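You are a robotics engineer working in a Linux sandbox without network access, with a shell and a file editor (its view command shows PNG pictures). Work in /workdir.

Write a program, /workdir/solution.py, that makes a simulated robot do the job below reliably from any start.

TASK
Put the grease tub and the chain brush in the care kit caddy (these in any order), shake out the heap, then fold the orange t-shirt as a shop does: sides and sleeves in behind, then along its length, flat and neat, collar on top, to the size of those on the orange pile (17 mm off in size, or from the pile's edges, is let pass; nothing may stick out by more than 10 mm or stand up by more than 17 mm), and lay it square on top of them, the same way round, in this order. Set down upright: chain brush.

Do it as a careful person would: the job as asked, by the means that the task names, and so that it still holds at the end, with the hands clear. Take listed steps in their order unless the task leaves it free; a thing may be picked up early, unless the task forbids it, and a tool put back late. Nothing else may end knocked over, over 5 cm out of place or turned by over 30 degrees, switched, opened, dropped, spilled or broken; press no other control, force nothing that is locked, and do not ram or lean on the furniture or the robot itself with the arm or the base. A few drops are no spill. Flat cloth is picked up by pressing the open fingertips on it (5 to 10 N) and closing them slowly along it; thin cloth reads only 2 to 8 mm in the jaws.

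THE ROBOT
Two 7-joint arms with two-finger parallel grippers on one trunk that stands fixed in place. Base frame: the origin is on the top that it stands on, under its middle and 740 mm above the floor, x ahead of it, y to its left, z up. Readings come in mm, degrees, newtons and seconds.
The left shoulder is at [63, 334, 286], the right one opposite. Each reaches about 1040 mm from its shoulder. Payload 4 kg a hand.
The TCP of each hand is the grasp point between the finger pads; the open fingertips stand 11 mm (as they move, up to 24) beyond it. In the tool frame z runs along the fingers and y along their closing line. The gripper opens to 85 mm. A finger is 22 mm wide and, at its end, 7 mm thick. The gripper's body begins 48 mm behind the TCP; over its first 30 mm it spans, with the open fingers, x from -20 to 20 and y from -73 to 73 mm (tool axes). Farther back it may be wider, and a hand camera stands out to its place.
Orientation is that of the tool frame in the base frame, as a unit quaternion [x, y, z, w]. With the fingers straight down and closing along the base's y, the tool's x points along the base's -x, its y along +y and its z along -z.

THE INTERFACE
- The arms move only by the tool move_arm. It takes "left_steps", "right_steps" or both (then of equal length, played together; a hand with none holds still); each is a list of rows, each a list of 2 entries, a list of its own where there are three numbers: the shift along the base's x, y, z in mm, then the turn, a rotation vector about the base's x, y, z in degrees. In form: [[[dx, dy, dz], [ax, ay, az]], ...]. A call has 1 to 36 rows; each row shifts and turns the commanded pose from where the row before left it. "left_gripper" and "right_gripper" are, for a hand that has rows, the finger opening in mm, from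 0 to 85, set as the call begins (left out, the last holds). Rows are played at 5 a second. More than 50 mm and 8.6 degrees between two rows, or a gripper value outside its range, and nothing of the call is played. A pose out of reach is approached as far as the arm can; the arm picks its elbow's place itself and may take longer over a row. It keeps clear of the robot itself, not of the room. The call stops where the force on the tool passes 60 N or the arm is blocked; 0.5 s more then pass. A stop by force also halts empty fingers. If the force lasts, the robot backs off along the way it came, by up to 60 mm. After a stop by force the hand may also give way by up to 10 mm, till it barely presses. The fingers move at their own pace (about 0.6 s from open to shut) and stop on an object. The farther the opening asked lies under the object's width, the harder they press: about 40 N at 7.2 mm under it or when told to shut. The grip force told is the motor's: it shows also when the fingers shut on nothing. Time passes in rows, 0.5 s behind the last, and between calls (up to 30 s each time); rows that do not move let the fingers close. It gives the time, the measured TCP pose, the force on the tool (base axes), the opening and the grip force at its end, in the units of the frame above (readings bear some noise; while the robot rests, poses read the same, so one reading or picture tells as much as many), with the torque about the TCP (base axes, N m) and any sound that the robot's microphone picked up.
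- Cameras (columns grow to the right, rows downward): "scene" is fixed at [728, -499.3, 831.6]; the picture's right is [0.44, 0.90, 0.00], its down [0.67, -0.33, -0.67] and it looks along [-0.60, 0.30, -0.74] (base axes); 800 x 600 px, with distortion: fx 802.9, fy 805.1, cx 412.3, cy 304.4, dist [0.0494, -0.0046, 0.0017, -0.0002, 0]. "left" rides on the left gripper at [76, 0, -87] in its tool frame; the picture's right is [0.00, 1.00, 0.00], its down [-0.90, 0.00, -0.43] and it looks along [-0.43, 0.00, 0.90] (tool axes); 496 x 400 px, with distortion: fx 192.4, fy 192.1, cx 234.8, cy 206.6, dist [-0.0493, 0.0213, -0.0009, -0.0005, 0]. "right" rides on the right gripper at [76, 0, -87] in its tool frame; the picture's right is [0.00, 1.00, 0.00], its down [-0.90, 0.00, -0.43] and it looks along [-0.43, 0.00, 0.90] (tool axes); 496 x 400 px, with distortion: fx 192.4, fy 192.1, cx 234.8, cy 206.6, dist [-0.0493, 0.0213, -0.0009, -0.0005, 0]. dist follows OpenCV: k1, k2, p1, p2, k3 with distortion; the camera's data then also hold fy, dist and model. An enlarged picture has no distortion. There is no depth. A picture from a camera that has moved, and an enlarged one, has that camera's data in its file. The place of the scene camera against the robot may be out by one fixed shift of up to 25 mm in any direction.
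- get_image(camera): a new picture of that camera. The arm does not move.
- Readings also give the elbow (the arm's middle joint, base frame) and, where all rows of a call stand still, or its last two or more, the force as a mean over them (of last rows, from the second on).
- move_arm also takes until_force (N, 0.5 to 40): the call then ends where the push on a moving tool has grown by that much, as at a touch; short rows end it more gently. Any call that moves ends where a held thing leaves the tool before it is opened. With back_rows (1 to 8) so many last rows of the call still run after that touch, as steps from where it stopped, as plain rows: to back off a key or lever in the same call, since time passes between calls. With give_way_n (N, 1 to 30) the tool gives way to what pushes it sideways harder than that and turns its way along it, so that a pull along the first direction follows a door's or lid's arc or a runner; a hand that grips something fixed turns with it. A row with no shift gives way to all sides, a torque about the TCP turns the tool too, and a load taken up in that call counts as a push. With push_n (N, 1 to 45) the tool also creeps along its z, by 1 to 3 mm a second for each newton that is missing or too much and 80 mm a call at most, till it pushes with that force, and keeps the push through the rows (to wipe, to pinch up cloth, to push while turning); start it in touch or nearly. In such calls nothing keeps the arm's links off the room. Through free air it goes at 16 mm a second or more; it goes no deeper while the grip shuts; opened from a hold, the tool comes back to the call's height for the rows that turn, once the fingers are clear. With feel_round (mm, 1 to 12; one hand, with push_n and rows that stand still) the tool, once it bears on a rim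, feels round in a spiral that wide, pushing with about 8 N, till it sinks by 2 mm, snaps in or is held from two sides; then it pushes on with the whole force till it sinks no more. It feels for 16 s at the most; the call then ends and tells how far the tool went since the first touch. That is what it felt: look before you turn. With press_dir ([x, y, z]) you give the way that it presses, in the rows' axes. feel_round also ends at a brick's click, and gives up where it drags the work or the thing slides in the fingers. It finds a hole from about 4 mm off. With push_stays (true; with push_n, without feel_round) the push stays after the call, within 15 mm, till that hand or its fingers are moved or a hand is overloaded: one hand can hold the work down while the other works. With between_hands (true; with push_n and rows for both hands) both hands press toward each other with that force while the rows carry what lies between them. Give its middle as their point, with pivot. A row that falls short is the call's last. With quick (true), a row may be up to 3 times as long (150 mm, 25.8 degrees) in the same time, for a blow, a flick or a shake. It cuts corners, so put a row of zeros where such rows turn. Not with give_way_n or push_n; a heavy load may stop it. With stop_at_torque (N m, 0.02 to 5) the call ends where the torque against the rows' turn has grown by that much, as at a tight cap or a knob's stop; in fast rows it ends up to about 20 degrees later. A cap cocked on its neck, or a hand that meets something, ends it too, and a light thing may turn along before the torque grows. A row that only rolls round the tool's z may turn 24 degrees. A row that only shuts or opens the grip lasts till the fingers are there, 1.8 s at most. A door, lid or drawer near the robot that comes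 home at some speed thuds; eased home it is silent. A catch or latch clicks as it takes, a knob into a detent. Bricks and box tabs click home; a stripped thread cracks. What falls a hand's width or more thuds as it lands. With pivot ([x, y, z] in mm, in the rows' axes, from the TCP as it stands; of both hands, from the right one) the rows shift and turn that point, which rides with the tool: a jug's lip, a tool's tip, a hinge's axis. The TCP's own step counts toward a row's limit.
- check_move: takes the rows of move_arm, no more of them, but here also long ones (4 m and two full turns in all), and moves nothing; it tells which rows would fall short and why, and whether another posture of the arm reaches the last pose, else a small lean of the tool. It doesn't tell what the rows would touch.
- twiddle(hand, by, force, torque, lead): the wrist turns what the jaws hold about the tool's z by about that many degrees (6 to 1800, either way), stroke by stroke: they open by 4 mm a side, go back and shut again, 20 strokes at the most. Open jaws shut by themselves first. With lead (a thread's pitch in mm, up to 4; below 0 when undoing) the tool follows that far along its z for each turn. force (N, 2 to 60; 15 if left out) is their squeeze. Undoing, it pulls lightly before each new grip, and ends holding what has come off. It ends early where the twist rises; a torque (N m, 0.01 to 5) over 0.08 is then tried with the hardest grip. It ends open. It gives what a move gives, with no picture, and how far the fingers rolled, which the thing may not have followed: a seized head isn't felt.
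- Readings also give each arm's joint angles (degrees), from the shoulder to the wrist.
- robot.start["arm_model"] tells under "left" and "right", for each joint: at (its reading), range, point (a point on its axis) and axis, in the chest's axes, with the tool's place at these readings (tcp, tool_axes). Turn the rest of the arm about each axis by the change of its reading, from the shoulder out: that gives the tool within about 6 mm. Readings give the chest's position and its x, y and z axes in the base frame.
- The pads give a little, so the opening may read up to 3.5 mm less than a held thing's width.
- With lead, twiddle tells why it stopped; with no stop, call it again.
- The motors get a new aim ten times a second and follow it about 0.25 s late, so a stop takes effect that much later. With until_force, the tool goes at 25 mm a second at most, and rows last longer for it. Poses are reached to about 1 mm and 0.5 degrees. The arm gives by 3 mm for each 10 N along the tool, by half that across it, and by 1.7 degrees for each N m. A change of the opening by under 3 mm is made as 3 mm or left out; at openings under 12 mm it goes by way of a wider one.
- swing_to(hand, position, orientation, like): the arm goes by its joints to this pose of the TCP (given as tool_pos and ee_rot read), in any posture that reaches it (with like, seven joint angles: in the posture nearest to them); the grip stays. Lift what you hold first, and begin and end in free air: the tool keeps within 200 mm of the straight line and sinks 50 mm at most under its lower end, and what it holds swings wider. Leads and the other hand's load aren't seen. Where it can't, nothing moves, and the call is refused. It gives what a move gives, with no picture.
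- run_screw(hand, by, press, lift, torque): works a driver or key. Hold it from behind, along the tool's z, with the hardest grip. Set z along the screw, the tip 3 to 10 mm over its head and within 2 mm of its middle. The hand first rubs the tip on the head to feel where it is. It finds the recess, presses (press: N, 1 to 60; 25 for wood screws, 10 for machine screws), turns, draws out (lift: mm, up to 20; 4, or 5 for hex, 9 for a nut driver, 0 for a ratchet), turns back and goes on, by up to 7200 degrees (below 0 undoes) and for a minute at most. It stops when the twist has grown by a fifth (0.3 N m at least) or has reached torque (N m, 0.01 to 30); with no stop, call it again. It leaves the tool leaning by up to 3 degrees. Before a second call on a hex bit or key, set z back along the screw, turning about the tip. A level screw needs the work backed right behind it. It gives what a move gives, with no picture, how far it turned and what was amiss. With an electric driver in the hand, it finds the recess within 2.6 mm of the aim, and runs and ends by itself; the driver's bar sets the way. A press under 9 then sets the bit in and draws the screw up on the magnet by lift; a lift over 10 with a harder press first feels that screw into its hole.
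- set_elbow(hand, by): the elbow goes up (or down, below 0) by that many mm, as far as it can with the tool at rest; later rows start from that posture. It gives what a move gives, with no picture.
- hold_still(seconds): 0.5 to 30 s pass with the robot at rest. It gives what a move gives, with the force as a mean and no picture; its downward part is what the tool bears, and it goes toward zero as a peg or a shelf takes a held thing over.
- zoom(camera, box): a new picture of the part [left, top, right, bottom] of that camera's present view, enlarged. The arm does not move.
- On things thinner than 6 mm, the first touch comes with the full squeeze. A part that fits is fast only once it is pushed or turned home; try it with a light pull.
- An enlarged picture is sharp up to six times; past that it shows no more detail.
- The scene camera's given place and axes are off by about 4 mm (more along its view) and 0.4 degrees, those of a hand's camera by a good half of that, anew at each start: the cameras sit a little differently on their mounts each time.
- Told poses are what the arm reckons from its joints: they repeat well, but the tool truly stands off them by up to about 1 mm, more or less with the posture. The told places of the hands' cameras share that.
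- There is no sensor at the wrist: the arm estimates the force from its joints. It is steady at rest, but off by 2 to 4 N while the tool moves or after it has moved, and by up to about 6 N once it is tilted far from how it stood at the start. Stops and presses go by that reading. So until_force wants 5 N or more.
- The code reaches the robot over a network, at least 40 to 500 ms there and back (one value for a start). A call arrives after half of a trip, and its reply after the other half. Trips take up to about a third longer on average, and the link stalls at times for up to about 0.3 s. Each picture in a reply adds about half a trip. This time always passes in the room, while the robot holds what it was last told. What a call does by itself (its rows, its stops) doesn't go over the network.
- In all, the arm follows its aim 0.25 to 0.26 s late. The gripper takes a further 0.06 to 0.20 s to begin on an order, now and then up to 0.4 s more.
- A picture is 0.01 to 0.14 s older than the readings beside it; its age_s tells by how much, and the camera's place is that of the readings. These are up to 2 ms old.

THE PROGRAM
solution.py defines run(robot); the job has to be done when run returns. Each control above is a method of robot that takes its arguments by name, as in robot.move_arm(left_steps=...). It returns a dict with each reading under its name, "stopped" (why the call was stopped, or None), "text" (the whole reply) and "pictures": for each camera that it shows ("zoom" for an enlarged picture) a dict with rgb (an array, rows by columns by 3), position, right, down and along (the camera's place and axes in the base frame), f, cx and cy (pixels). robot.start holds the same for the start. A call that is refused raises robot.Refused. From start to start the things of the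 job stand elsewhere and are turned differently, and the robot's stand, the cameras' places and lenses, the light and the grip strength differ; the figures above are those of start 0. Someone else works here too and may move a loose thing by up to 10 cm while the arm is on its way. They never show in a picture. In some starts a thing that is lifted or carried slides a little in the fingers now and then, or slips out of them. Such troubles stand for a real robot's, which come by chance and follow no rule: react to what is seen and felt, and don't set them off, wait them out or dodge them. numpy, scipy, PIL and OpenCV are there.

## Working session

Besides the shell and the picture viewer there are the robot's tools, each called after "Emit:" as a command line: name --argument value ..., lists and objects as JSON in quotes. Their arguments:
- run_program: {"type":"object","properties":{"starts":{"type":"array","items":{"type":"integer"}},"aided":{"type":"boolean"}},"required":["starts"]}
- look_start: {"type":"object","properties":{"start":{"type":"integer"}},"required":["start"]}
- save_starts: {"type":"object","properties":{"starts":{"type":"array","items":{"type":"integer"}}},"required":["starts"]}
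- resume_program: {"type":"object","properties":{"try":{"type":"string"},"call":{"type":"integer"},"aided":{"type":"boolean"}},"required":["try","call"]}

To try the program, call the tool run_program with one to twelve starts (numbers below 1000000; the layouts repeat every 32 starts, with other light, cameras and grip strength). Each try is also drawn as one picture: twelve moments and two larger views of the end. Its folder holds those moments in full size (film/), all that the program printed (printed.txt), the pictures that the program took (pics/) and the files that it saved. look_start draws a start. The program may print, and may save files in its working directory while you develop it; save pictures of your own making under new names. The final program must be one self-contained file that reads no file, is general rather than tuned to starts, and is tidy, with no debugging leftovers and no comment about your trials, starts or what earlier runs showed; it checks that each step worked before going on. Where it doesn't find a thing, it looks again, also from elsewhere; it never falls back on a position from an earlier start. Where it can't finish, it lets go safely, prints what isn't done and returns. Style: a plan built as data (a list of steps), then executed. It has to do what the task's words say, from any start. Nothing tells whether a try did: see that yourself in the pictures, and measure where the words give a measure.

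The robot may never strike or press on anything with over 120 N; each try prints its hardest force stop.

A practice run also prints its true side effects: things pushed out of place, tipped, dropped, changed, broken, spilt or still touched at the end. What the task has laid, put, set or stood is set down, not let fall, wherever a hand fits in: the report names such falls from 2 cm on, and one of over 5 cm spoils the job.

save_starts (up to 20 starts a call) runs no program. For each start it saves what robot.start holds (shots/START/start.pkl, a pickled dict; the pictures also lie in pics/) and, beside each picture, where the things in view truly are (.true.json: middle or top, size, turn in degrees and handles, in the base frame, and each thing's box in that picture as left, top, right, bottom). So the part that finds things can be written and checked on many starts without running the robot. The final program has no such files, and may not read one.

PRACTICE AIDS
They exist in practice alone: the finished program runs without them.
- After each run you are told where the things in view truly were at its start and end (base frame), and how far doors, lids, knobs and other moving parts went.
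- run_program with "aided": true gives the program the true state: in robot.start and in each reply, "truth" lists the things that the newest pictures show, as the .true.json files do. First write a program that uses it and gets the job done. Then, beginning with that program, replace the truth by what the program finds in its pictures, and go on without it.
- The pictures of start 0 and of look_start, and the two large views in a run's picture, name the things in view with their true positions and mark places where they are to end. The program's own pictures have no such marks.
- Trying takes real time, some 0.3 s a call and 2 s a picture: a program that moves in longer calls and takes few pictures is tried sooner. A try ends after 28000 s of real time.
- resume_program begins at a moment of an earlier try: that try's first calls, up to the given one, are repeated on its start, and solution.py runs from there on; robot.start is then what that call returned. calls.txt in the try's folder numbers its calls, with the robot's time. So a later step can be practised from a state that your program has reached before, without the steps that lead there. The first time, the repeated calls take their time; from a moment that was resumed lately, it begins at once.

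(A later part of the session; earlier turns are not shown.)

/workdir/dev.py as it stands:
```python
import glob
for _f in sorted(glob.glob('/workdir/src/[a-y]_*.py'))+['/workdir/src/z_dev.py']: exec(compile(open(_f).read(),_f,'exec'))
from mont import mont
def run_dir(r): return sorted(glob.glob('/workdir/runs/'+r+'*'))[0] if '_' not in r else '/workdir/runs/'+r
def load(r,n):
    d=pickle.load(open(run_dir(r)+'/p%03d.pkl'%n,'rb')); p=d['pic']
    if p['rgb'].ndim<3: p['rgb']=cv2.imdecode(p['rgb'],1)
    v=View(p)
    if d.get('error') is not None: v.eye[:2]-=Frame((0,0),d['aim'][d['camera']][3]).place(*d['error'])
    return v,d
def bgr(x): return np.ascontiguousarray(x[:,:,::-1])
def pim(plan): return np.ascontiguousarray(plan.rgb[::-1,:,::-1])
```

```bash
cd /workdir; n=0; for d in runs/*; do [ -f $d/log.txt ] || continue; if grep -q "^hover" $d/log.txt; then n=$((n+1)); awk -v d=$d '/== open the heap/{exit} /TROUBLE|left the tool/{print d, substr($0,1,90)}' $d/log.txt; fi; done; echo total $n; grep -l "^hover" runs/*/log.txt | sed -E 's/runs.([0-9]+)_start([0-9]+).*/\2/' | sort -n | uniq | tr '\n' ' '; cat runs/061_start83/printed.txt | head; grep -A30 "== find the pile" runs/061_start83/log.txt | grep "^pile"; python3 pm.py 061
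```

```text
runs/029_start0 TROUBLE the grease tub is not in the caddy
runs/029_start0 TROUBLE the grease tub is not in the caddy
runs/029_start0 TROUBLE the grease tub is not in the caddy
runs/029_start1 TROUBLE the chain brush is not in the jaws
runs/029_start2 TROUBLE the grease tub is not in the jaws
runs/029_start31 TROUBLE the chain brush is not in the jaws
runs/029_start6 TROUBLE the grease tub is not in the jaws
runs/030_start0 TROUBLE the chain brush is no longer where it was seen
runs/030_start0 TROUBLE the chain brush is no longer where it was seen
runs/030_start0 TROUBLE the chain brush is no longer where it was seen
runs/030_start13 TROUBLE the fingers met something on their way to the grease tub
runs/030_start16 TROUBLE the chain brush is no longer where it was seen
runs/030_start16 TROUBLE the chain brush is no longer where it was seen
runs/030_start16 TROUBLE the chain brush is no longer where it was seen
runs/030_start3 TROUBLE the chain brush is no longer where it was seen
runs/030_start3 TROUBLE the chain brush is no longer where it was seen
runs/030_start3 TROUBLE the chain brush is no longer where it was seen
runs/053_start0    > stopped in row 7 (right hand): the held thing left the tool; the commanded pose is no
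runs/053_start0 TROUBLE stopped in row 7 (right hand): the held thing left the tool; the commanded pose is
runs/053_start14 TROUBLE the fingers met something on their way to the grease tub
runs/055_start11 TROUBLE the chain brush is not in the jaws
runs/055_start5 TROUBLE the chain brush is not in the jaws
runs/057_start16    > stopped in row 9 (right hand): the held thing left the tool; the commanded pose is no
runs/057_start4 TROUBLE the chain brush is not in the jaws
runs/061_start64 TROUBLE Trouble('the grease tub is not in the jaws') 
runs/061_start67 TROUBLE Trouble('the grease tub is not in the jaws') 
runs/061_start83 TROUBLE Trouble('the chain brush is not in the jaws') 
runs/061_start83    > stopped in row 9 (right hand): the held thing left the tool; the commanded pose is no
runs/061_start83 TROUBLE Slip('the load has slipped from the fingers') 
total 82
0 1 2 3 4 5 6 7 8 9 10 11 12 13 14 15 16 17 18 19 20 21 22 23 24 25 26 27 29 31 64 65 67 69 72 76 81 82 83 85 87 93 Could not put the chain brush in the caddy: the chain brush is not in the jaws.
Could not put the chain brush in the caddy: the load has slipped from the fingers.
Could not get the shirt square and flat on the pile: it is off by 56 mm in size and by 30 mm at an edge.
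Not done: get the shirt square and flat on the pile.
pile [-293.  108.] 103.1 1.9
65 at [-190.  -76.] 81 mine [  1. 108.] 0.9 moved [-1.  3.] [-1.  3.] | l y-58 z72 l(3, -2) F2; r y-60 z74 l(0, -31) F6; l y5 z73 l(0, 0) F-1; r y5 z85 l(-8, -29) F-2;
67 at [-315.   13.] 90 mine [  0. 107.] 0.5 moved [1. 5.] [1. 5.] | l y-60 z73 l(0, 0) F3; r y-60 z75 l(-21, -12) F6; l y5 z73 l(0, 0) F-1; r y5 z76 l(-24, 0) F1;
72 at [-221.  -49.] 65 mine [  1. 107.] 0.8 moved [-1.  2.] [-1.  2.] | l y-53 z73 l(4, -1) F5; r y-51 z72 l(-9, -36) F6; l y6 z74 l(7, 4) F0; r y6 z85 l(-8, -29) F0;
76 at [-250.   -8.] 76 mine [  4. 108.] 0.7 moved [0. 4.] [0. 4.] | l y-57 z75 l(-1, -1) F10; r y-55 z73 l(-21, -22) F5; l y5 z77 l(4, 7) F0; r y5 z82 l(-21, -12) F0;
82 at [-235.  -27.] 65 mine [  3. 108.] 0.8 moved [0. 0.] [0. 0.] | l y-56 z72 l(0, 0) F2; r y-57 z73 l(-15, -26) F7; l y-31 z76 l(3, 2) F0; r y-30 z83 l(-17, -17) F1;
83 at [-269.    3.] 102 mine [  1. 108.] 1.1 moved [68. 28.] [68. 28.] | l y-56 z72 l(0, 0) F3; r y-56 z73 l(-21, -12) F2; l y5 z74 l(0, 0) F0; r y5 z80 l(-24, 0) F0;
85 at [-290.  -35.] 108 mine [  2. 108.] 1.1 moved [1. 4.] [1. 4.] | l y-44 z73 l(0, 0) F7; r y-43 z74 l(-21, -12) F5; l y7 z72 l(0, 0) F0; r y5 z77 l(-23, -6) F-1;
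87 at [-223.  -76.] 89 mine [  1. 110.] 0.8 moved [-1.  2.] [-1.  2.] | l y-55 z73 l(0, -1) F4; r y-55 z74 l(-15, -26) F5; l y5 z71 l(0, 0) F0; r y6 z86 l(-15, -26) F0;
93 at [-257.  -55.] 77 mine [  2. 110.] 0.6 moved [1. 3.] [1. 3.] | l y-46 z73 l(0, 0) F4; r y-46 z74 l(-15, -26) F5; l y7 z72 l(0, 0) F2; r y6 z86 l(-15, -26) F0;
```

```bash
cd /workdir; python3 - <<'E'
import pickle,numpy as np,glob
from scipy.spatial.transform import Rotation
B=Rotation.from_euler("z",-45,degrees=True).as_matrix()
last={}
for f in sorted(glob.glob('runs/061_start83/p0*.pkl')):
    p=pickle.load(open(f,'rb'))
    for t in p['truth'] or []:
        if 'pile' in t['name'] or 'folded' in t['name'] or 'brush' in t['name'] or 'shirt' in t['name'] and t['name']!='orange t-shirt':
            c=t.get('centre') or t.get('top') 
            if c is None: continue
            c=(B.T@np.array(c)).round()
            if t['name'] not in last or np.abs(c-last[t['name']]).max()>2: print(f[-8:],t['name'],c,{k:v for k,v in t.items() if k in('size','turn','tilt','turn_deg','yaw_deg')})
            last[t['name']]=c
print([t for t in pickle.load(open('runs/061_start83/p016.pkl','rb'))['truth'] if 'brush' in t['name']])
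E
awk '/== lay the shirt on the pile/{c++} /== pat the/{exit} c>=1' runs/061_start83/log.txt | cut -c1-170 | head -40
```

```text
p001.pkl chain brush [412. -82.  18.] {'size': [20.0, 60.0, 36.0], 'tilt': 0}
p006.pkl folded orange t-shirt [-269.    3.   52.] {'size': [189.0, 229.0, 21.0], 'tilt': 0}
p006.pkl folded orange t-shirt [-274.   15.   31.] {'size': [189.0, 229.0, 21.0], 'tilt': 0}
p006.pkl folded orange t-shirt [-279.    8.   10.] {'size': [189.0, 229.0, 21.0], 'tilt': 0}
p007.pkl folded orange t-shirt [-269.    3.   52.] {'size': [189.0, 229.0, 21.0], 'tilt': 0}
p007.pkl folded orange t-shirt [-274.   15.   31.] {'size': [189.0, 229.0, 21.0], 'tilt': 0}
p007.pkl folded orange t-shirt [-279.    8.   10.] {'size': [189.0, 229.0, 21.0], 'tilt': 0}
p008.pkl folded orange t-shirt [-269.    3.   52.] {'size': [189.0, 229.0, 21.0], 'tilt': 0}
p008.pkl folded orange t-shirt [-274.   15.   31.] {'size': [189.0, 229.0, 21.0], 'tilt': 0}
p008.pkl folded orange t-shirt [-279.    8.   10.] {'size': [189.0, 229.0, 21.0], 'tilt': 0}
p009.pkl folded orange t-shirt [-269.    3.   52.] {'size': [189.0, 229.0, 21.0], 'tilt': 0}
p009.pkl folded orange t-shirt [-274.   15.   31.] {'size': [189.0, 229.0, 21.0], 'tilt': 0}
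p009.pkl folded orange t-shirt [-279.    8.   10.] {'size': [189.0, 229.0, 21.0], 'tilt': 0}
p010.pkl folded orange t-shirt [-269.    3.   52.] {'size': [189.0, 229.0, 21.0], 'tilt': 0}
p010.pkl folded orange t-shirt [-274.   15.   31.] {'size': [189.0, 229.0, 21.0], 'tilt': 0}
p010.pkl folded orange t-shirt [-279.    8.   10.] {'size': [189.0, 229.0, 21.0], 'tilt': 0}
p011.pkl folded orange t-shirt [-269.    3.   52.] {'size': [189.0, 229.0, 21.0], 'tilt': 0}
p011.pkl folded orange t-shirt [-274.   15.   31.] {'size': [189.0, 229.0, 21.0], 'tilt': 0}
p011.pkl folded orange t-shirt [-279.    8.   10.] {'size': [189.0, 229.0, 21.0], 'tilt': 0}
p012.pkl chain brush [396.  -4.  18.] {'size': [20.0, 60.0, 36.0], 'tilt': 0}
p012.pkl folded orange t-shirt [-269.    3.   52.] {'size': [189.0, 229.0, 21.0], 'tilt': 0}
p012.pkl folded orange t-shirt [-274.   15.   31.] {'size': [189.0, 229.0, 21.0], 'tilt': 0}
p012.pkl folded orange t-shirt [-279.    8.   10.] {'size': [189.0, 229.0, 21.0], 'tilt': 0}
p013.pkl folded orange t-shirt [-269.    3.   52.] {'size': [189.0, 229.0, 21.0], 'tilt': 0}
p013.pkl folded orange t-shirt [-274.   15.   31.] {'size': [189.0, 229.0, 21.0], 'tilt': 0}
p013.pkl folded orange t-shirt [-279.    8.   10.] {'size': [189.0, 229.0, 21.0], 'tilt': 0}
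p014.pkl folded orange t-shirt [-269.    3.   52.] {'size': [189.0, 229.0, 21.0], 'tilt': 0}
p014.pkl folded orange t-shirt [-274.   15.   31.] {'size': [189.0, 229.0, 21.0], 'tilt': 0}
p014.pkl folded orange t-shirt [-279.    8.   10.] {'size': [189.0, 229.0, 21.0], 'tilt': 0}
p015.pkl chain brush [ 500. -117.   14.] {'size': [20.0, 60.0, 36.0], 'tilt': 88}
p015.pkl folded orange t-shirt [-269.    3.   52.] {'size': [189.0, 229.0, 21.0], 'tilt': 0}
p015.pkl folded orange t-shirt [-274.   15.   31.] {'size': [189.0, 229.0, 21.0], 'tilt': 0}
p015.pkl folded orange t-shirt [-279.    8.   10.] {'size': [189.0, 229.0, 21.0], 'tilt': 0}
p016.pkl folded orange t-shirt [-269.    3.   52.] {'size': [189.0, 229.0, 21.0], 'tilt': 0}
p016.pkl folded orange t-shirt [-274.   15.   31.] {'size': [189.0, 229.0, 21.0], 'tilt': 0}
p016.pkl folded orange t-shirt [-279.    8.   10.] {'size': [189.0, 229.0, 21.0], 'tilt': 0}
p017.pkl folded orange t-shirt [-269.    3.   52.] {'size': [189.0, 229.0, 21.0], 'tilt': 0}
p017.pkl folded orange t-shirt [-274.   15.   31.] {'size': [189.0, 229.0, 21.0], 'tilt': 0}
p017.pkl folded orange t-shirt [-279.    8.   10.] {'size': [189.0, 229.0, 21.0], 'tilt': 0}
p018.pkl folded orange t-shirt [-269.    3.   52.] {'size': [189.0, 229.0, 21.0], 'tilt': 0}
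p018.pkl folded orange t-shirt [-274.   15.   31.] {'size': [189.0, 229.0, 21.0], 'tilt': 0}
p018.pkl folded orange t-shirt [-279.    8.   10.] {'size': [189.0, 229.0, 21.0], 'tilt': 0}
p019.pkl folded orange t-shirt [-269.    3.   52.] {'size': [189.0, 229.0, 21.0], 'tilt': 0}
p019.pkl folded orange t-shirt [-274.   15.   31.] {'size': [189.0, 229.0, 21.0], 'tilt': 0}
p019.pkl folded orange t-shirt [-279.    8.   10.] {'size': [189.0, 229.0, 21.0], 'tilt': 0}
p028.pkl folded orange t-shirt [-274.   15.   31.] {'size': [189.0, 229.0, 21.0], 'tilt': 0}
p028.pkl folded orange t-shirt [-269.    3.   52.] {'size': [189.0, 229.0, 21.0], 'tilt': 0}
p028.pkl folded orange t-shirt [-279.    8.   10.] {'size': [189.0, 229.0, 21.0], 'tilt': 0}
p029.pkl folded orange t-shirt [-274.   15.   31.] {'size': [189.0, 229.0, 21.0], 'tilt': 0}
p029.pkl folded orange t-shirt [-269.    3.   52.] {'size': [189.0, 229.0, 21.0], 'tilt': 0}
p029.pkl folded orange t-shirt [-279.    8.   10.] {'size': [189.0, 229.0, 21.0], 'tilt': 0}
p032.pkl folded orange t-shirt [-274.   15.   31.] {'size': [189.0, 229.0, 21.0], 'tilt': 0}
p032.pkl folded orange t-shirt [-269.    3.   52.] {'size': [189.0, 229.0, 21.0], 'tilt': 0}
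p032.pkl folded orange t-shirt [-279.    8.   10.] {'size': [189.0, 229.0, 21.0], 'tilt': 0}
p033.pkl folded orange t-shirt [-274.   15.   31.] {'size': [189.0, 229.0, 21.0], 'tilt': 0}
p033.pkl folded orange t-shirt [-269.    3.   52.] {'size': [189.0, 229.0, 21.0], 'tilt': 0}
p033.pkl folded orange t-shirt [-279.    8.   10.] {'size': [189.0, 229.0, 21.0], 'tilt': 0}
p040.pkl folded orange t-shirt [-269.    3.   52.] {'size': [189.0, 229.0, 21.0], 'tilt': 0}
p040.pkl folded orange t-shirt [-274.   15.   31.] {'size': [189.0, 229.0, 21.0], 'tilt': 0}
p040.pkl folded orange t-shirt [-279.    8.   10.] {'size': [189.0, 229.0, 21.0], 'tilt': 0}
p041.pkl folded orange t-shirt [-269.    3.   52.] {'size': [189.0, 229.0, 21.0], 'tilt': 0}
p041.pkl folded orange t-shirt [-274.   15.   31.] {'size': [189.0, 229.0, 21.0], 'tilt': 0}
p041.pkl folded orange t-shirt [-279.    8.   10.] {'size': [189.0, 229.0, 21.0], 'tilt': 0}
p042.pkl folded orange t-shirt [-269.    3.   52.] {'size': [189.0, 229.0, 21.0], 'tilt': 0}
p042.pkl folded orange t-shirt [-274.   15.   31.] {'size': [189.0, 229.0, 21.0], 'tilt': 0}
p042.pkl folded orange t-shirt [-279.    8.   10.] {'size': [189.0, 229.0, 21.0], 'tilt': 0}
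p046.pkl folded orange t-shirt [-342.   16.   52.] {'size': [189.0, 229.0, 21.0], 'tilt': 0}
p046.pkl folded orange t-shirt [-313.   23.   20.] {'size': [189.0, 229.0, 21.0], 'tilt': 0}
p046.pkl folded orange t-shirt [-274.   10.   10.] {'size': [189.0, 229.0, 21.0], 'tilt': 0}
p047.pkl folded orange t-shirt [-342.   16.   52.] {'size': [189.0, 229.0, 21.0], 'tilt': 0}
p047.pkl folded orange t-shirt [-313.   23.   20.] {'size': [189.0, 229.0, 21.0], 'tilt': 0}
p047.pkl folded orange t-shirt [-274.   10.   10.] {'size': [189.0, 229.0, 21.0], 'tilt': 0}
p048.pkl folded orange t-shirt [-342.   16.   52.] {'size': [189.0, 229.0, 21.0], 'tilt': 0}
p048.pkl folded orange t-shirt [-313.   23.   20.] {'size': [189.0, 229.0, 21.0], 'tilt': 0}
p048.pkl folded orange t-shirt [-274.   10.   10.] {'size': [189.0, 229.0, 21.0], 'tilt': 0}
p049.pkl folded orange t-shirt [-342.   16.   52.] {'size': [189.0, 229.0, 21.0], 'tilt': 0}
p049.pkl folded orange t-shirt [-313.   23.   20.] {'size': [189.0, 229.0, 21.0], 'tilt': 0}
p049.pkl folded orange t-shirt [-274.   10.   10.] {'size': [189.0, 229.0, 21.0], 'tilt': 0}
p050.pkl folded orange t-shirt [-342.   16.   52.] {'size': [189.0, 229.0, 21.0], 'tilt': 0}
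p050.pkl folded orange t-shirt [-313.   23.   20.] {'size': [189.0, 229.0, 21.0], 'tilt': 0}
p050.pkl folded orange t-shirt [-274.   10.   10.] {'size': [189.0, 229.0, 21.0], 'tilt': 0}
p051.pkl folded orange t-shirt [-342.   16.   52.] {'size': [189.0, 229.0, 21.0], 'tilt': 0}
p051.pkl folded orange t-shirt [-313.   23.   20.] {'size': [189.0, 229.0, 21.0], 'tilt': 0}
p051.pkl folded orange t-shirt [-274.   10.   10.] {'size': [189.0, 229.0, 21.0], 'tilt': 0}
p052.pkl folded orange t-shirt [-342.   16.   52.] {'size': [189.0, 229.0, 21.0], 'tilt': 0}
p052.pkl folded orange t-shirt [-313.   23.   20.] {'size': [189.0, 229.0, 21.0], 'tilt': 0}
p052.pkl folded orange t-shirt [-274.   10.   10.] {'size': [189.0, 229.0, 21.0], 'tilt': 0}
p053.pkl folded orange t-shirt [-342.   16.   52.] {'size': [189.0, 229.0, 21.0], 'tilt': 0}
p053.pkl folded orange t-shirt [-313.   23.   20.] {'size': [189.0, 229.0, 21.0], 'tilt': 0}
p053.pkl folded orange t-shirt [-274.   10.   10.] {'size': [189.0, 229.0, 21.0], 'tilt': 0}
p054.pkl folded orange t-shirt [-342.   16.   52.] {'size': [189.0, 229.0, 21.0], 'tilt': 0}
p054.pkl folded orange t-shirt [-313.   23.   20.] {'size': [189.0, 229.0, 21.0], 'tilt': 0}
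p054.pkl folded orange t-shirt [-274.   10.   10.] {'size': [189.0, 229.0, 21.0], 'tilt': 0}
p055.pkl folded orange t-shirt [-342.   16.   52.] {'size': [189.0, 229.0, 21.0], 'tilt': 0}
p055.pkl folded orange t-shirt [-313.   23.   20.] {'size': [189.0, 229.0, 21.0], 'tilt': 0}
p055.pkl folded orange t-shirt [-274.   10.   10.] {'size': [189.0, 229.0, 21.0], 'tilt': 0}
p056.pkl folded orange t-shirt [-342.   16.   52.] {'size': [189.0, 229.0, 21.0], 'tilt': 0}
p056.pkl folded orange t-shirt [-313.   23.   20.] {'size': [189.0, 229.0, 21.0], 'tilt': 0}
p056.pkl folded orange t-shirt [-274.   10.   10.] {'size': [189.0, 229.0, 21.0], 'tilt': 0}
p057.pkl folded orange t-shirt [-342.   16.   52.] {'size': [189.0, 229.0, 21.0], 'tilt': 0}
p057.pkl folded orange t-shirt [-313.   23.   20.] {'size': [189.0, 229.0, 21.0], 'tilt': 0}
p057.pkl folded orange t-shirt [-274.   10.   10.] {'size': [189.0, 229.0, 21.0], 'tilt': 0}
p058.pkl folded orange t-shirt [-342.   16.   52.] {'size': [189.0, 229.0, 21.0], 'tilt': 0}
p058.pkl folded orange t-shirt [-313.   23.   20.] {'size': [189.0, 229.0, 21.0], 'tilt': 0}
p058.pkl folded orange t-shirt [-274.   10.   10.] {'size': [189.0, 229.0, 21.0], 'tilt': 0}
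p059.pkl folded orange t-shirt [-342.   16.   52.] {'size': [189.0, 229.0, 21.0], 'tilt': 0}
p059.pkl folded orange t-shirt [-313.   23.   20.] {'size': [189.0, 229.0, 21.0], 'tilt': 0}
p059.pkl folded orange t-shirt [-274.   10.   10.] {'size': [189.0, 229.0, 21.0], 'tilt': 0}
p060.pkl folded orange t-shirt [-342.   16.   52.] {'size': [189.0, 229.0, 21.0], 'tilt': 0}
p060.pkl folded orange t-shirt [-313.   23.   20.] {'size': [189.0, 229.0, 21.0], 'tilt': 0}
p060.pkl folded orange t-shirt [-274.   10.   10.] {'size': [189.0, 229.0, 21.0], 'tilt': 0}
p061.pkl folded orange t-shirt [-342.   16.   52.] {'size': [189.0, 229.0, 21.0], 'tilt': 0}
p061.pkl folded orange t-shirt [-313.   23.   20.] {'size': [189.0, 229.0, 21.0], 'tilt': 0}
p061.pkl folded orange t-shirt [-274.   10.   10.] {'size': [189.0, 229.0, 21.0], 'tilt': 0}
p062.pkl folded orange t-shirt [-342.   16.   52.] {'size': [189.0, 229.0, 21.0], 'tilt': 0}
p062.pkl folded orange t-shirt [-313.   23.   20.] {'size': [189.0, 229.0, 21.0], 'tilt': 0}
p062.pkl folded orange t-shirt [-274.   10.   10.] {'size': [189.0, 229.0, 21.0], 'tilt': 0}
p063.pkl folded orange t-shirt [-342.   16.   52.] {'size': [189.0, 229.0, 21.0], 'tilt': 0}
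p063.pkl folded orange t-shirt [-313.   23.   20.] {'size': [189.0, 229.0, 21.0], 'tilt': 0}
p063.pkl folded orange t-shirt [-274.   10.   10.] {'size': [189.0, 229.0, 21.0], 'tilt': 0}
[{'name': 'chain brush', 'centre': [271.0, -436.0, 14.0], 'size': [20.0, 60.0, 36.0], 'yaw': -59.0, 'tilt': 88, 'foot_top_z': [3.0, 24.0]}]
== lay the shirt on the pile call 178 pic 45
#179 l  6 r 36 t337.4 [22, 120, 284, -130, 0, 0] e0.8 F [1, -1, 0] gap 4.8  sw-1 q 68 -4 -11 110 -1 73 96 
#179 r  6 r 36 t337.4 [113, 227, 284, 230, -26, -15] e0.4 F [1, -1, 0] gap 6.8  sw-38 q 16 39 -57 76 2 84 115 
#180 elbow right by -22 sw -38 -> -51 want -48 [ 13.  46. -71.  76.  13.  85. 107.] 338.8 [ 0.3  0.2  0.4 -0.2  0.   0. ]  []
#181 l  6 r 30 t340.5 [-85, 105, 262, -149, 0, 0] e0.5 F [0, -1, 0] gap 4.8  sw-7 q 79 -13 -16 121 -4 71 99 
#181 r  6 r 30 t340.5 [40, 180, 262, 211, -23, -6] e0.7 F [2, 0, -1] gap 6.8  sw-36 q 16 33 -68 93 8 65 84 
#182 elbow left by 1 sw -8 -> -4 want 0 [ 92. -13.  -8. 122.  -2.  72.  95.] 341.8 [ 0.1  0.3 -0.7 -0.4 -0.4 -0.2]  []
#183 elbow right by -28 sw -37 -> -49 want -48 [ 14.  40. -80.  93.  19.  67.  74.] 343.1 [ 0.5  0.  -0.2  0.  -0.2 -0.1]  []
#184 l  8 r 53 t345.4 [-227, 56, 269, -162, 0, 0] e1.7 F [-1, 0, -1] gap 4.4  sw-12 q 101 -12 -32 117 -7 72 76 TIGHT {'wall': (9, 4)}
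#184 r  8 r 53 t345.4 [-86, 103, 270, 198, -23, -6] e0.5 F [3, -1, 0] gap 6.8  sw-37 q 34 31 -71 95 13 58 49 
#185 elbow right by -27 sw -37 -> -49 want -48 [ 32.  39. -83.  95.  26.  62.  38.] 346.7 [ 0.6 -0.2 -0.3  0.1  0.1 -0.1]  []
#186 l  8 r 39 t349.0 [-376, 25, 269, -169, 0, 0] e1.8 F [0, -1, 0] gap 4.4  sw7 q 115 6 -59 106 5 70 36 
#186 r  8 r 39 t349.0 [-230, 55, 270, 192, -23, -6] e0.5 F [1, 0, 0] gap 6.8  sw-44 q 61 40 -69 82 28 60 19 
#187 elbow left by 2 sw 7 -> 7 want 0 [116.   6. -60. 106.   6.  71.  37.] 350.5 [ 0.1 -0.5 -1.1 -0.4 -0.  -0.2]  []
#188 l  2 r 29 t351.5 [-354, -6, 269, -168, 0, 0] e1.6 F [-1, 0, -1] gap 4.4  sw10 q 113 9 -58 104 8 71 39 
#188 r  2 r 29 t351.5 [-210, 26, 270, 192, -23, -6] e1.0 F [0, 0, -2] gap 6.8  sw-42 q 57 36 -71 89 26 57 18 
#189 elbow left by 4 sw 10 -> 10 want 0 [114.   9. -58. 104.   8.  71.  39.] 352.4 [-0.1 -0.3 -1.3 -0.5 -0.1 -0.1]  []
#190 l  2 r 21 t353.4 [-335, -37, 269, -167, 0, 0] e2.0 F [-1, 0, 0] gap 4.4  sw12 q 114 11 -54 101 9 71 41 
#190 r  2 r 21 t353.4 [-191, -2, 270, 193, -21, -12] e0.5 F [0, -1, -1] gap 6.8  sw-44 q 56 37 -73 89 22 60 19 
#191 elbow left by 5 sw 13 -> 12 want 0 [114.  12. -54. 101.  10.  72.  41.] 354.2 [-0.2 -0.9 -1.3 -0.2 -0.  -0.2]  []
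#192 l  2 r 21 t355.2 [-327, -67, 267, -167, 0, 0] e1.8 F [0, 0, -1] gap 4.4  sw16 q 115 16 -52 97 13 72 41 
#192 r  2 r 21 t355.2 [-184, -33, 268, 193, -17, -17] e0.5 F [1, 0, -1] gap 6.8  sw-45 q 58 39 -73 87 19 65 18 
#193 elbow left by 9 sw 17 -> 17 want 0 [115.  16. -53.  98.  13.  73.  41.] 356.1 [ 0.1 -0.6 -1.3 -0.2 -0.  -0.2]  []
#194 l  2 r 25 t357.1 [-320, -98, 265, -167, 4, 0] e1.5 F [0, 0, -2] gap 4.4  sw20 q 121 21 -50 92 19 77 37 
#194 r  2 r 25 t357.1 [-176, -65, 266, 193, -12, -21] e0.7 F [0, -1, -2] gap 6.8  sw-47 q 62 41 -73 85 18 70 15 
#195 elbow left by 14 sw 21 -> 17 want 0 [125.  19. -43.  92.  17.  76.  40.] 358.2 [ 0.1 -0.  -1.2 -0.1 -0.2  0. ]  []
#196 l  2 r 23 t359.2 [-313, -130, 263, -167, 8, 0] e1.1 F [-2, -1, -1] gap 4.4  sw19 q 129 24 -41 86 22 80 38 TIGHT {'other arm': (2, 2)}
#196 r  2 r 23 t359.2 [-170, -96, 264, 193, -6, -23] e0.7 F [1, 0, 0] gap 6.8  sw-47 q 68 41 -71 83 16 75 12 TIGHT {'other arm': (2, 2)}
#197 elbow left by 12 sw 19 -> 17 want 0 [132.  23. -38.  87.  21.  80.  40.] 362.0 [ 0.1 -0.5 -0.9 -0.1 -0.2 -0.1]  []
#198 l  1 r 41 t362.8 [-312, -133, 247, -167, 3, 2] e1.2 F [0, 0, -1] gap 4.4  sw18 q 127 24 -38 87 17 76 44 TIGHT {'other arm': (6, 1)}
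#198 r  1 r 41 t362.8 [-169, -99, 247, 193, -6, -23] e0.7 F [2, -1, 1] gap 6.8  sw-47 q 68 42 -71 85 17 72 12 TIGHT {'other arm': (6, 1)}
#199 elbow left by 11 sw 18 -> 16 want 0 [131.  24. -33.  88.  15.  76.  46.] 363.8 [-0.1 -0.8 -1.1 -0.2 -0.4 -0.2]  []
#200 l  1 r 20 t364.6 [-311, -136, 230, -167, 3, 2] e1.7 F [-1, -1, -1] gap 4.4  sw15 q 130 24 -33 89 15 73 45 
#200 r  1 r 20 t364.6 [-168, -103, 232, 193, -6, -23] e1.0 F [0, -1, 0] gap 6.8  sw-46 q 68 43 -70 88 17 70 12 
#201 elbow left by 9 sw 16 -> 16 want 0 [131.  25. -33.  89.  16.  73.  46.] 365.5 [-0.1 -0.5 -1.1 -0.2 -0.4 -0.2]  []
#202 l  1 r 20 t366.3 [-315, -121, 217, -167, 4, 0] e0.4 F [0, -1, 0] gap 4.4  sw14 q 131 22 -33 95 16 68 43 
#202 r  1 r 20 t366.3 [-170, -88, 217, 193, -6, -23] e1.0 F [2, -2, 0] gap 6.8  sw-47 q 68 45 -69 87 18 69 13 
#203 elbow left by 7 sw 15 -> 2 want 0 [153.  19.  -3.  96.   5.  66.  55.] 368.1 [ 0.3 -0.3 -0.7 -0.2 -0.3 -0.1]  []
#204 l 15 r 64 t371.7 [-352, 36, 72, -167, 0, 0] e1.0 F [0, -3, 3] gap 4.8  sw3 q 161 19 -9 132 6 28 36 
#204 r 15 r 65 t371.7 [-209, 70, 73, 193, -21, -12] e0.9 F [1, -2, 2] gap 6.8  sw-46 q 60 56 -58 94 36 41 23 
```

```bash
cd /workdir; grep -E "pic 4[0-7] " runs/061_start83/log.txt | cut -c1-30; ls runs/061_start83/film; ls runs/061_start83/pics | tail -n +60 | grep scene.png; sed -n '/#204 r/,/== pat/p' runs/061_start83/log.txt | cut -c1-150 | grep -v "^#[0-9]* elbow" | head -14; python3 -c "
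import pickle
for n in (42,43,44,45,46):
    p=pickle.load(open('runs/061_start83/p%03d.pkl'%n,'rb')); print(n,p['camera'],[(t['centre'],t.get('yaw'),t.get('tilt')) for t in p['truth'] if 'folded orange' in t['name']])
"
```

```text
#156 pic 40 left  [[287, 126, 
#158 pic 41 left  [[287, 126, 
#159 pic 42 left zoom [[287, 1
#163 pic 43 left  [[287, 126, 
#164 pic 44 left zoom [[287, 1
#178 pic 45 scene  [[165, 329,
#216 pic 46 left  [[-148, -17,
#217 pic 47 left zoom [[-148, 
00_0s.png
01_29s.png
02_54s.png
03_72s.png
04_96s.png
05_134s.png
06_167s.png
07_208s.png
08_262s.png
09_313s.png
10_372s.png
11_438s.png
213_scene.png
#204 r 15 r 65 t371.7 [-209, 70, 73, 193, -21, -12] e0.9 F [1, -2, 2] gap 6.8  sw-46 q 60 56 -58 94 36 41 23 
#205 l  2 r 15 t373.1 [-352, 36, 71, -167, 0, 0] e1.6 F [-1, -1, 0] gap 35.6  sw3 q 161 20 -9 132 6 27 36 
#205 r  2 r 15 t373.1 [-208, 70, 72, 193, -21, -12] e0.7 F [0, -2, 0] gap 36.0  sw-46 q 60 56 -58 94 36 41 23 
#207 l  7 r 36 t376.7 [-366, 97, 74, -167, 0, 0] e0.9 F [0, -1, 0] gap 35.6  sw7 q 160 17 -22 138 15 26 16 
#207 r  7 r 36 t376.7 [-222, 130, 80, 193, -24, 0] e0.5 F [2, 0, 0] gap 36.0  sw-41 q 62 52 -53 95 46 34 16 
#208 l  4 r 15 t378.3 [-363, 86, 124, -167, 0, 0] e0.7 F [0, 1, -1] gap 35.6  sw5 q 151 9 -28 132 7 38 26 
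#208 r  4 r 15 t378.3 [-220, 120, 131, 193, -24, 0] e0.7 F [0, 1, 0] gap 36.0  sw-42 q 60 48 -59 94 43 40 17 
#209 l  6 r  3 t381.1 [-374, 27, 239, -167, 0, 0] e1.4 F [-1, -1, 0] gap 35.6  sw2 q 144 4 -28 111 2 64 38 
#209 r  6 r  3 t381.1 [-183, 72, 239, 193, -8, 0] e0.9 F [-1, 1, 0] gap 36.0  sw-39 q 69 39 -60 78 33 73 18 
#210 r  6 r  3 t383.6 [13, 119, 271, 157, 0, 0] e1.5 F [-1, 1, 0] gap 36.0  sw-25 q 44 24 -58 90 21 77 6 
#212 r  4 r  3 t386.3 [138, 139, 290, 132, 0, 0] e1.2 F [0, 0, 0] gap 36.0  sw-24 q 14 19 -70 95 18 78 0 
#214 r  2 r  2 t388.4 [200, 150, 300, 120, 0, 0] e0.4 F [0, 0, 0] gap 36.0  sw-29 q -1 21 -80 95 21 81 -6 
== pat the shirt flat call 214 pic 45
42 left [([-188.0, 192.0, 52.0], -33.0, 0), ([-183.0, 204.0, 31.0], -32.0, 0), ([-191.0, 203.0, 10.0], -34.0, 0)]
43 left []
44 left []
45 scene []
46 left [([-230.0, 253.0, 52.0], -69.0, 0), ([-205.0, 237.0, 20.0], -56.0, 0), ([-187.0, 201.0, 10.0], -29.0, 0)]
```

View /workdir/runs/061_start83/film.png

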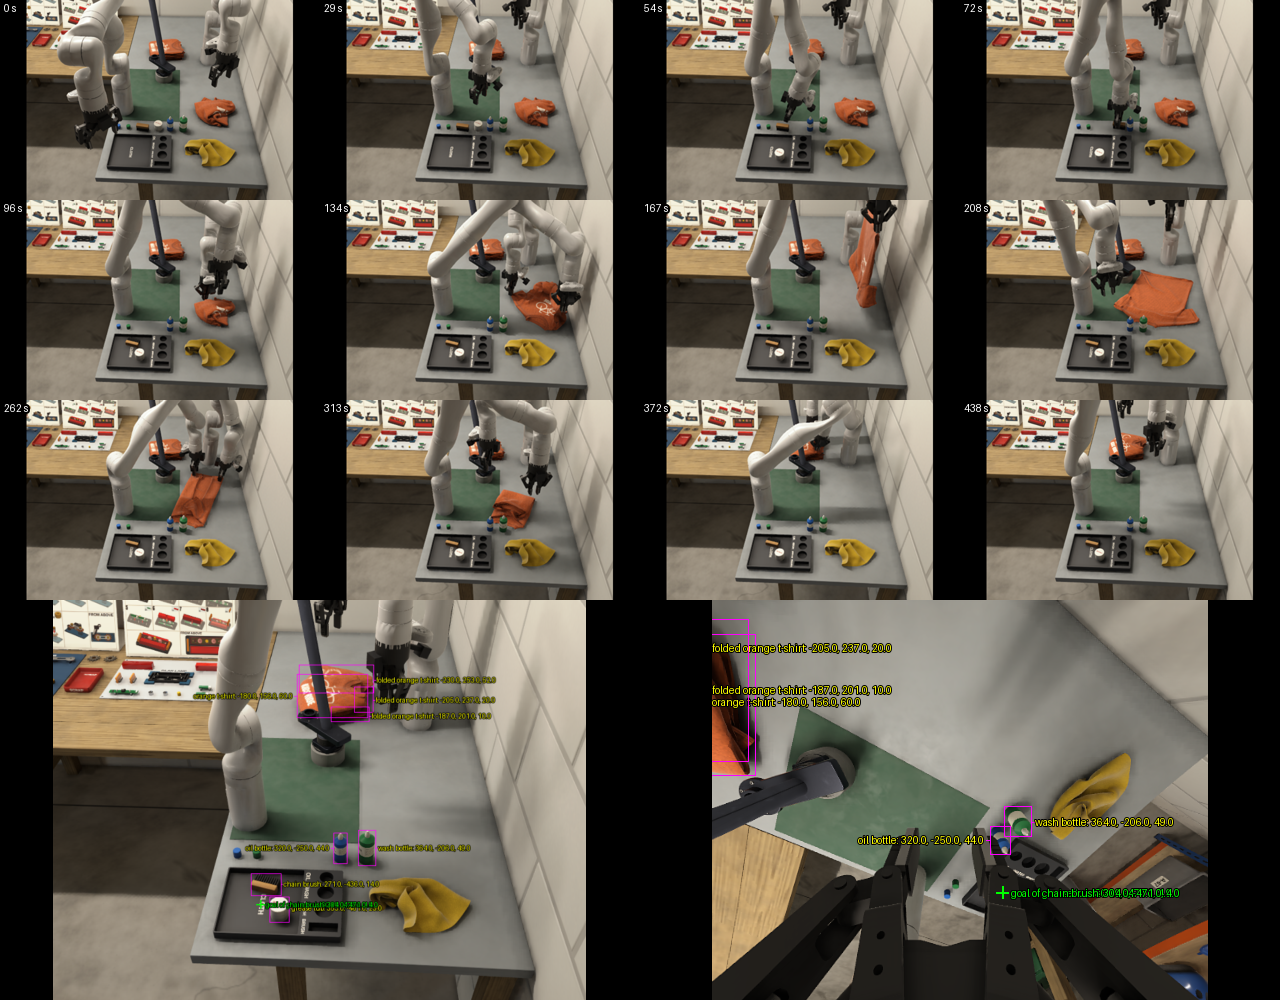

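```bash
cd /workdir; python3 - <<'E'
import pickle,cv2,numpy as np
def P(n):
    p=pickle.load(open('runs/061_start83/p%03d.pkl'%n,'rb')); return cv2.imdecode(p['pic']['rgb'],1)[:,:,::-1]
a=P(45)[:330,380:760]; b=P(47); c=cv2.imread('runs/061_start83/film/10_372s.png'); s=c.shape[1]/800; c=c[int(60*s):int(260*s),int(330*s):int(600*s)]
d=P(16)
ims=[cv2.resize(i,None,fx=420/i.shape[0],fy=420/i.shape[0],interpolation=cv2.INTER_CUBIC) for i in (a,c,b)]
cv2.imwrite('v/a.png',np.hstack(ims))
E
grep -E "hangs to" runs/061_start*/log.txt | cut -c6-100
```

```text
061_start65/log.txt:hangs to [np.float64(182.0), np.float64(182.0), np.float64(184.0)] level 81
061_start67/log.txt:hangs to [np.float64(172.0), np.float64(170.0), np.float64(168.0)] level 84
061_start72/log.txt:hangs to [np.float64(178.0), np.float64(176.0), np.float64(174.0)] level 80
061_start76/log.txt:hangs to [np.float64(999.0), np.float64(220.0), np.float64(190.0)] level 81
061_start82/log.txt:hangs to [np.float64(178.0), np.float64(172.0), np.float64(170.0)] level 83
061_start83/log.txt:hangs to [np.float64(134.0), np.float64(150.0), np.float64(210.0)] level 82
061_start85/log.txt:hangs to [np.float64(176.0), np.float64(180.0), np.float64(182.0)] level 75
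061_start87/log.txt:hangs to [np.float64(999.0), np.float64(999.0), np.float64(999.0)] level 81
061_start93/log.txt:hangs to [np.float64(999.0), np.float64(276.0), np.float64(162.0)] level 77
```

View /workdir/v/a.png

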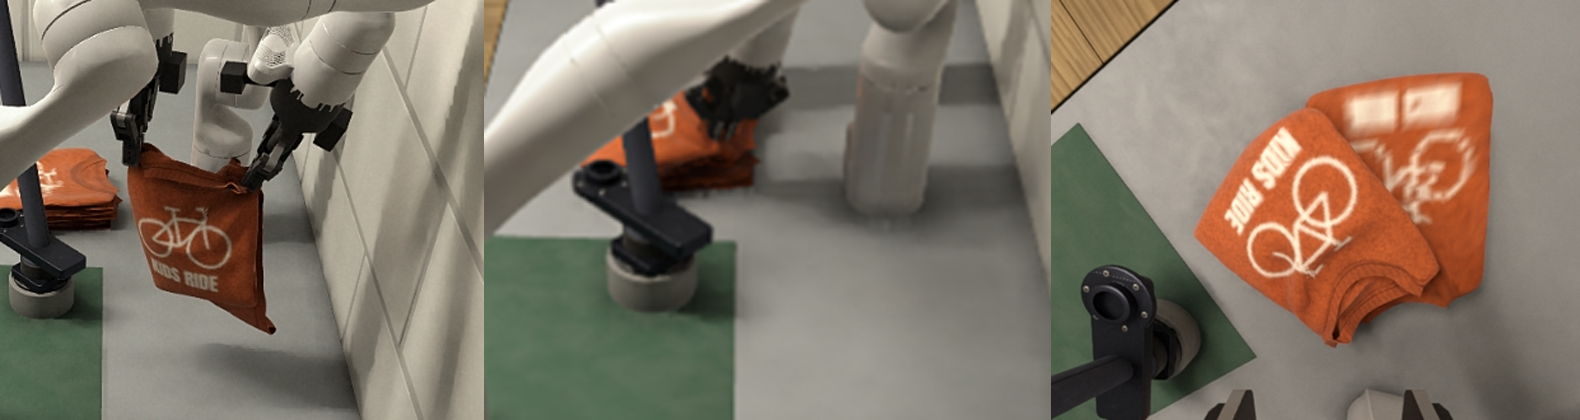

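```bash
cd /workdir; python3 - <<'E'
import cv2,numpy as np
ims=[]
for f in ('09_313s','10_372s','11_438s'):
    c=cv2.imread('runs/061_start83/film/%s.png'%f); s=c.shape[1]/800; c=c[int(100*s):int(260*s),int(330*s):int(530*s)]
    ims.append(cv2.resize(c,(500,400),interpolation=cv2.INTER_CUBIC))
cv2.imwrite('v/a.png',np.hstack(ims))
E
sed -n '200,216p' runs/061_start83/calls.txt | cut -c1-100
```

```text
200 364.6 s move_arm
201 365.5 s set_elbow
202 366.3 s move_arm
203 368.1 s set_elbow
204 371.7 s move_arm
205 373.1 s move_arm
206 374.7 s set_elbow
207 376.7 s move_arm
208 378.3 s move_arm
209 381.1 s move_arm
210 383.6 s move_arm
211 384.8 s set_elbow
212 386.3 s move_arm
213 387.4 s set_elbow
214 388.4 s move_arm
215 391.0 s move_arm
216 391.0 s get_image
```

View /workdir/v/a.png

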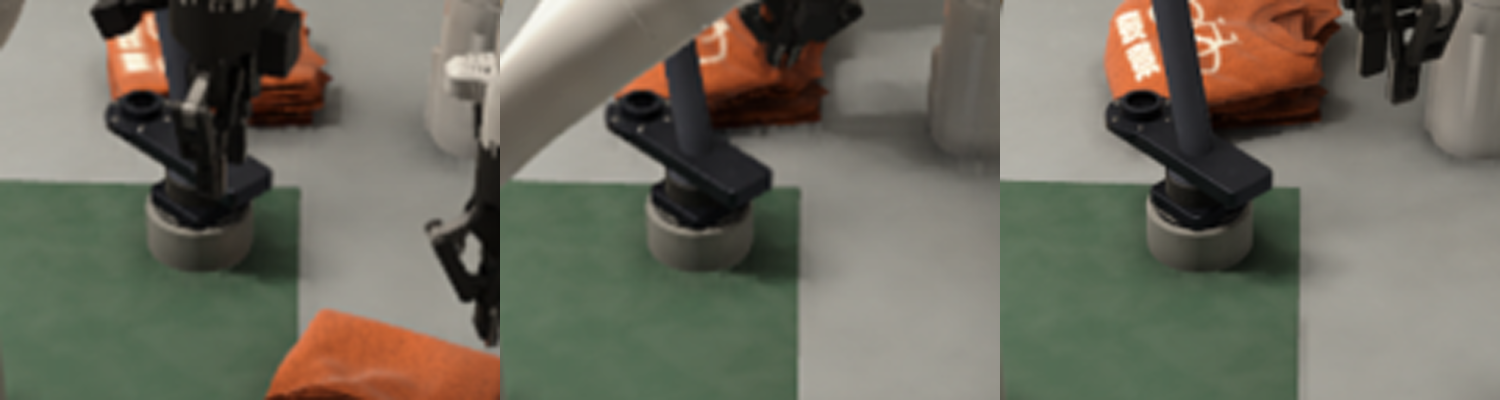

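```bash
cd /workdir; python3 pk.py 061 0.8 | tail -3; cp v/a.png v/b.png; python3 st.py 061 0.8 ef 65 67 72 76 82 85 87 93 | tail -3
```

```text
061_start87 56 top 32.0 h50,95,99 [22. 26. 28.] corners+neck [[-98, -101], [-83, 105], [102, 69], [81, -115], [-15, 103]]
061_start93 48 top 50.0 h50,95,99 [32. 41. 44.] corners+neck [[-77, 89], [80, 89], [81, -114], [-108, -90], [0, 91]]
061_start93 60 top 34.0 h50,95,99 [25. 30. 30.] corners+neck [[-80, 101], [85, 87], [78, -115], [-107, -88], [1, 93]]
```

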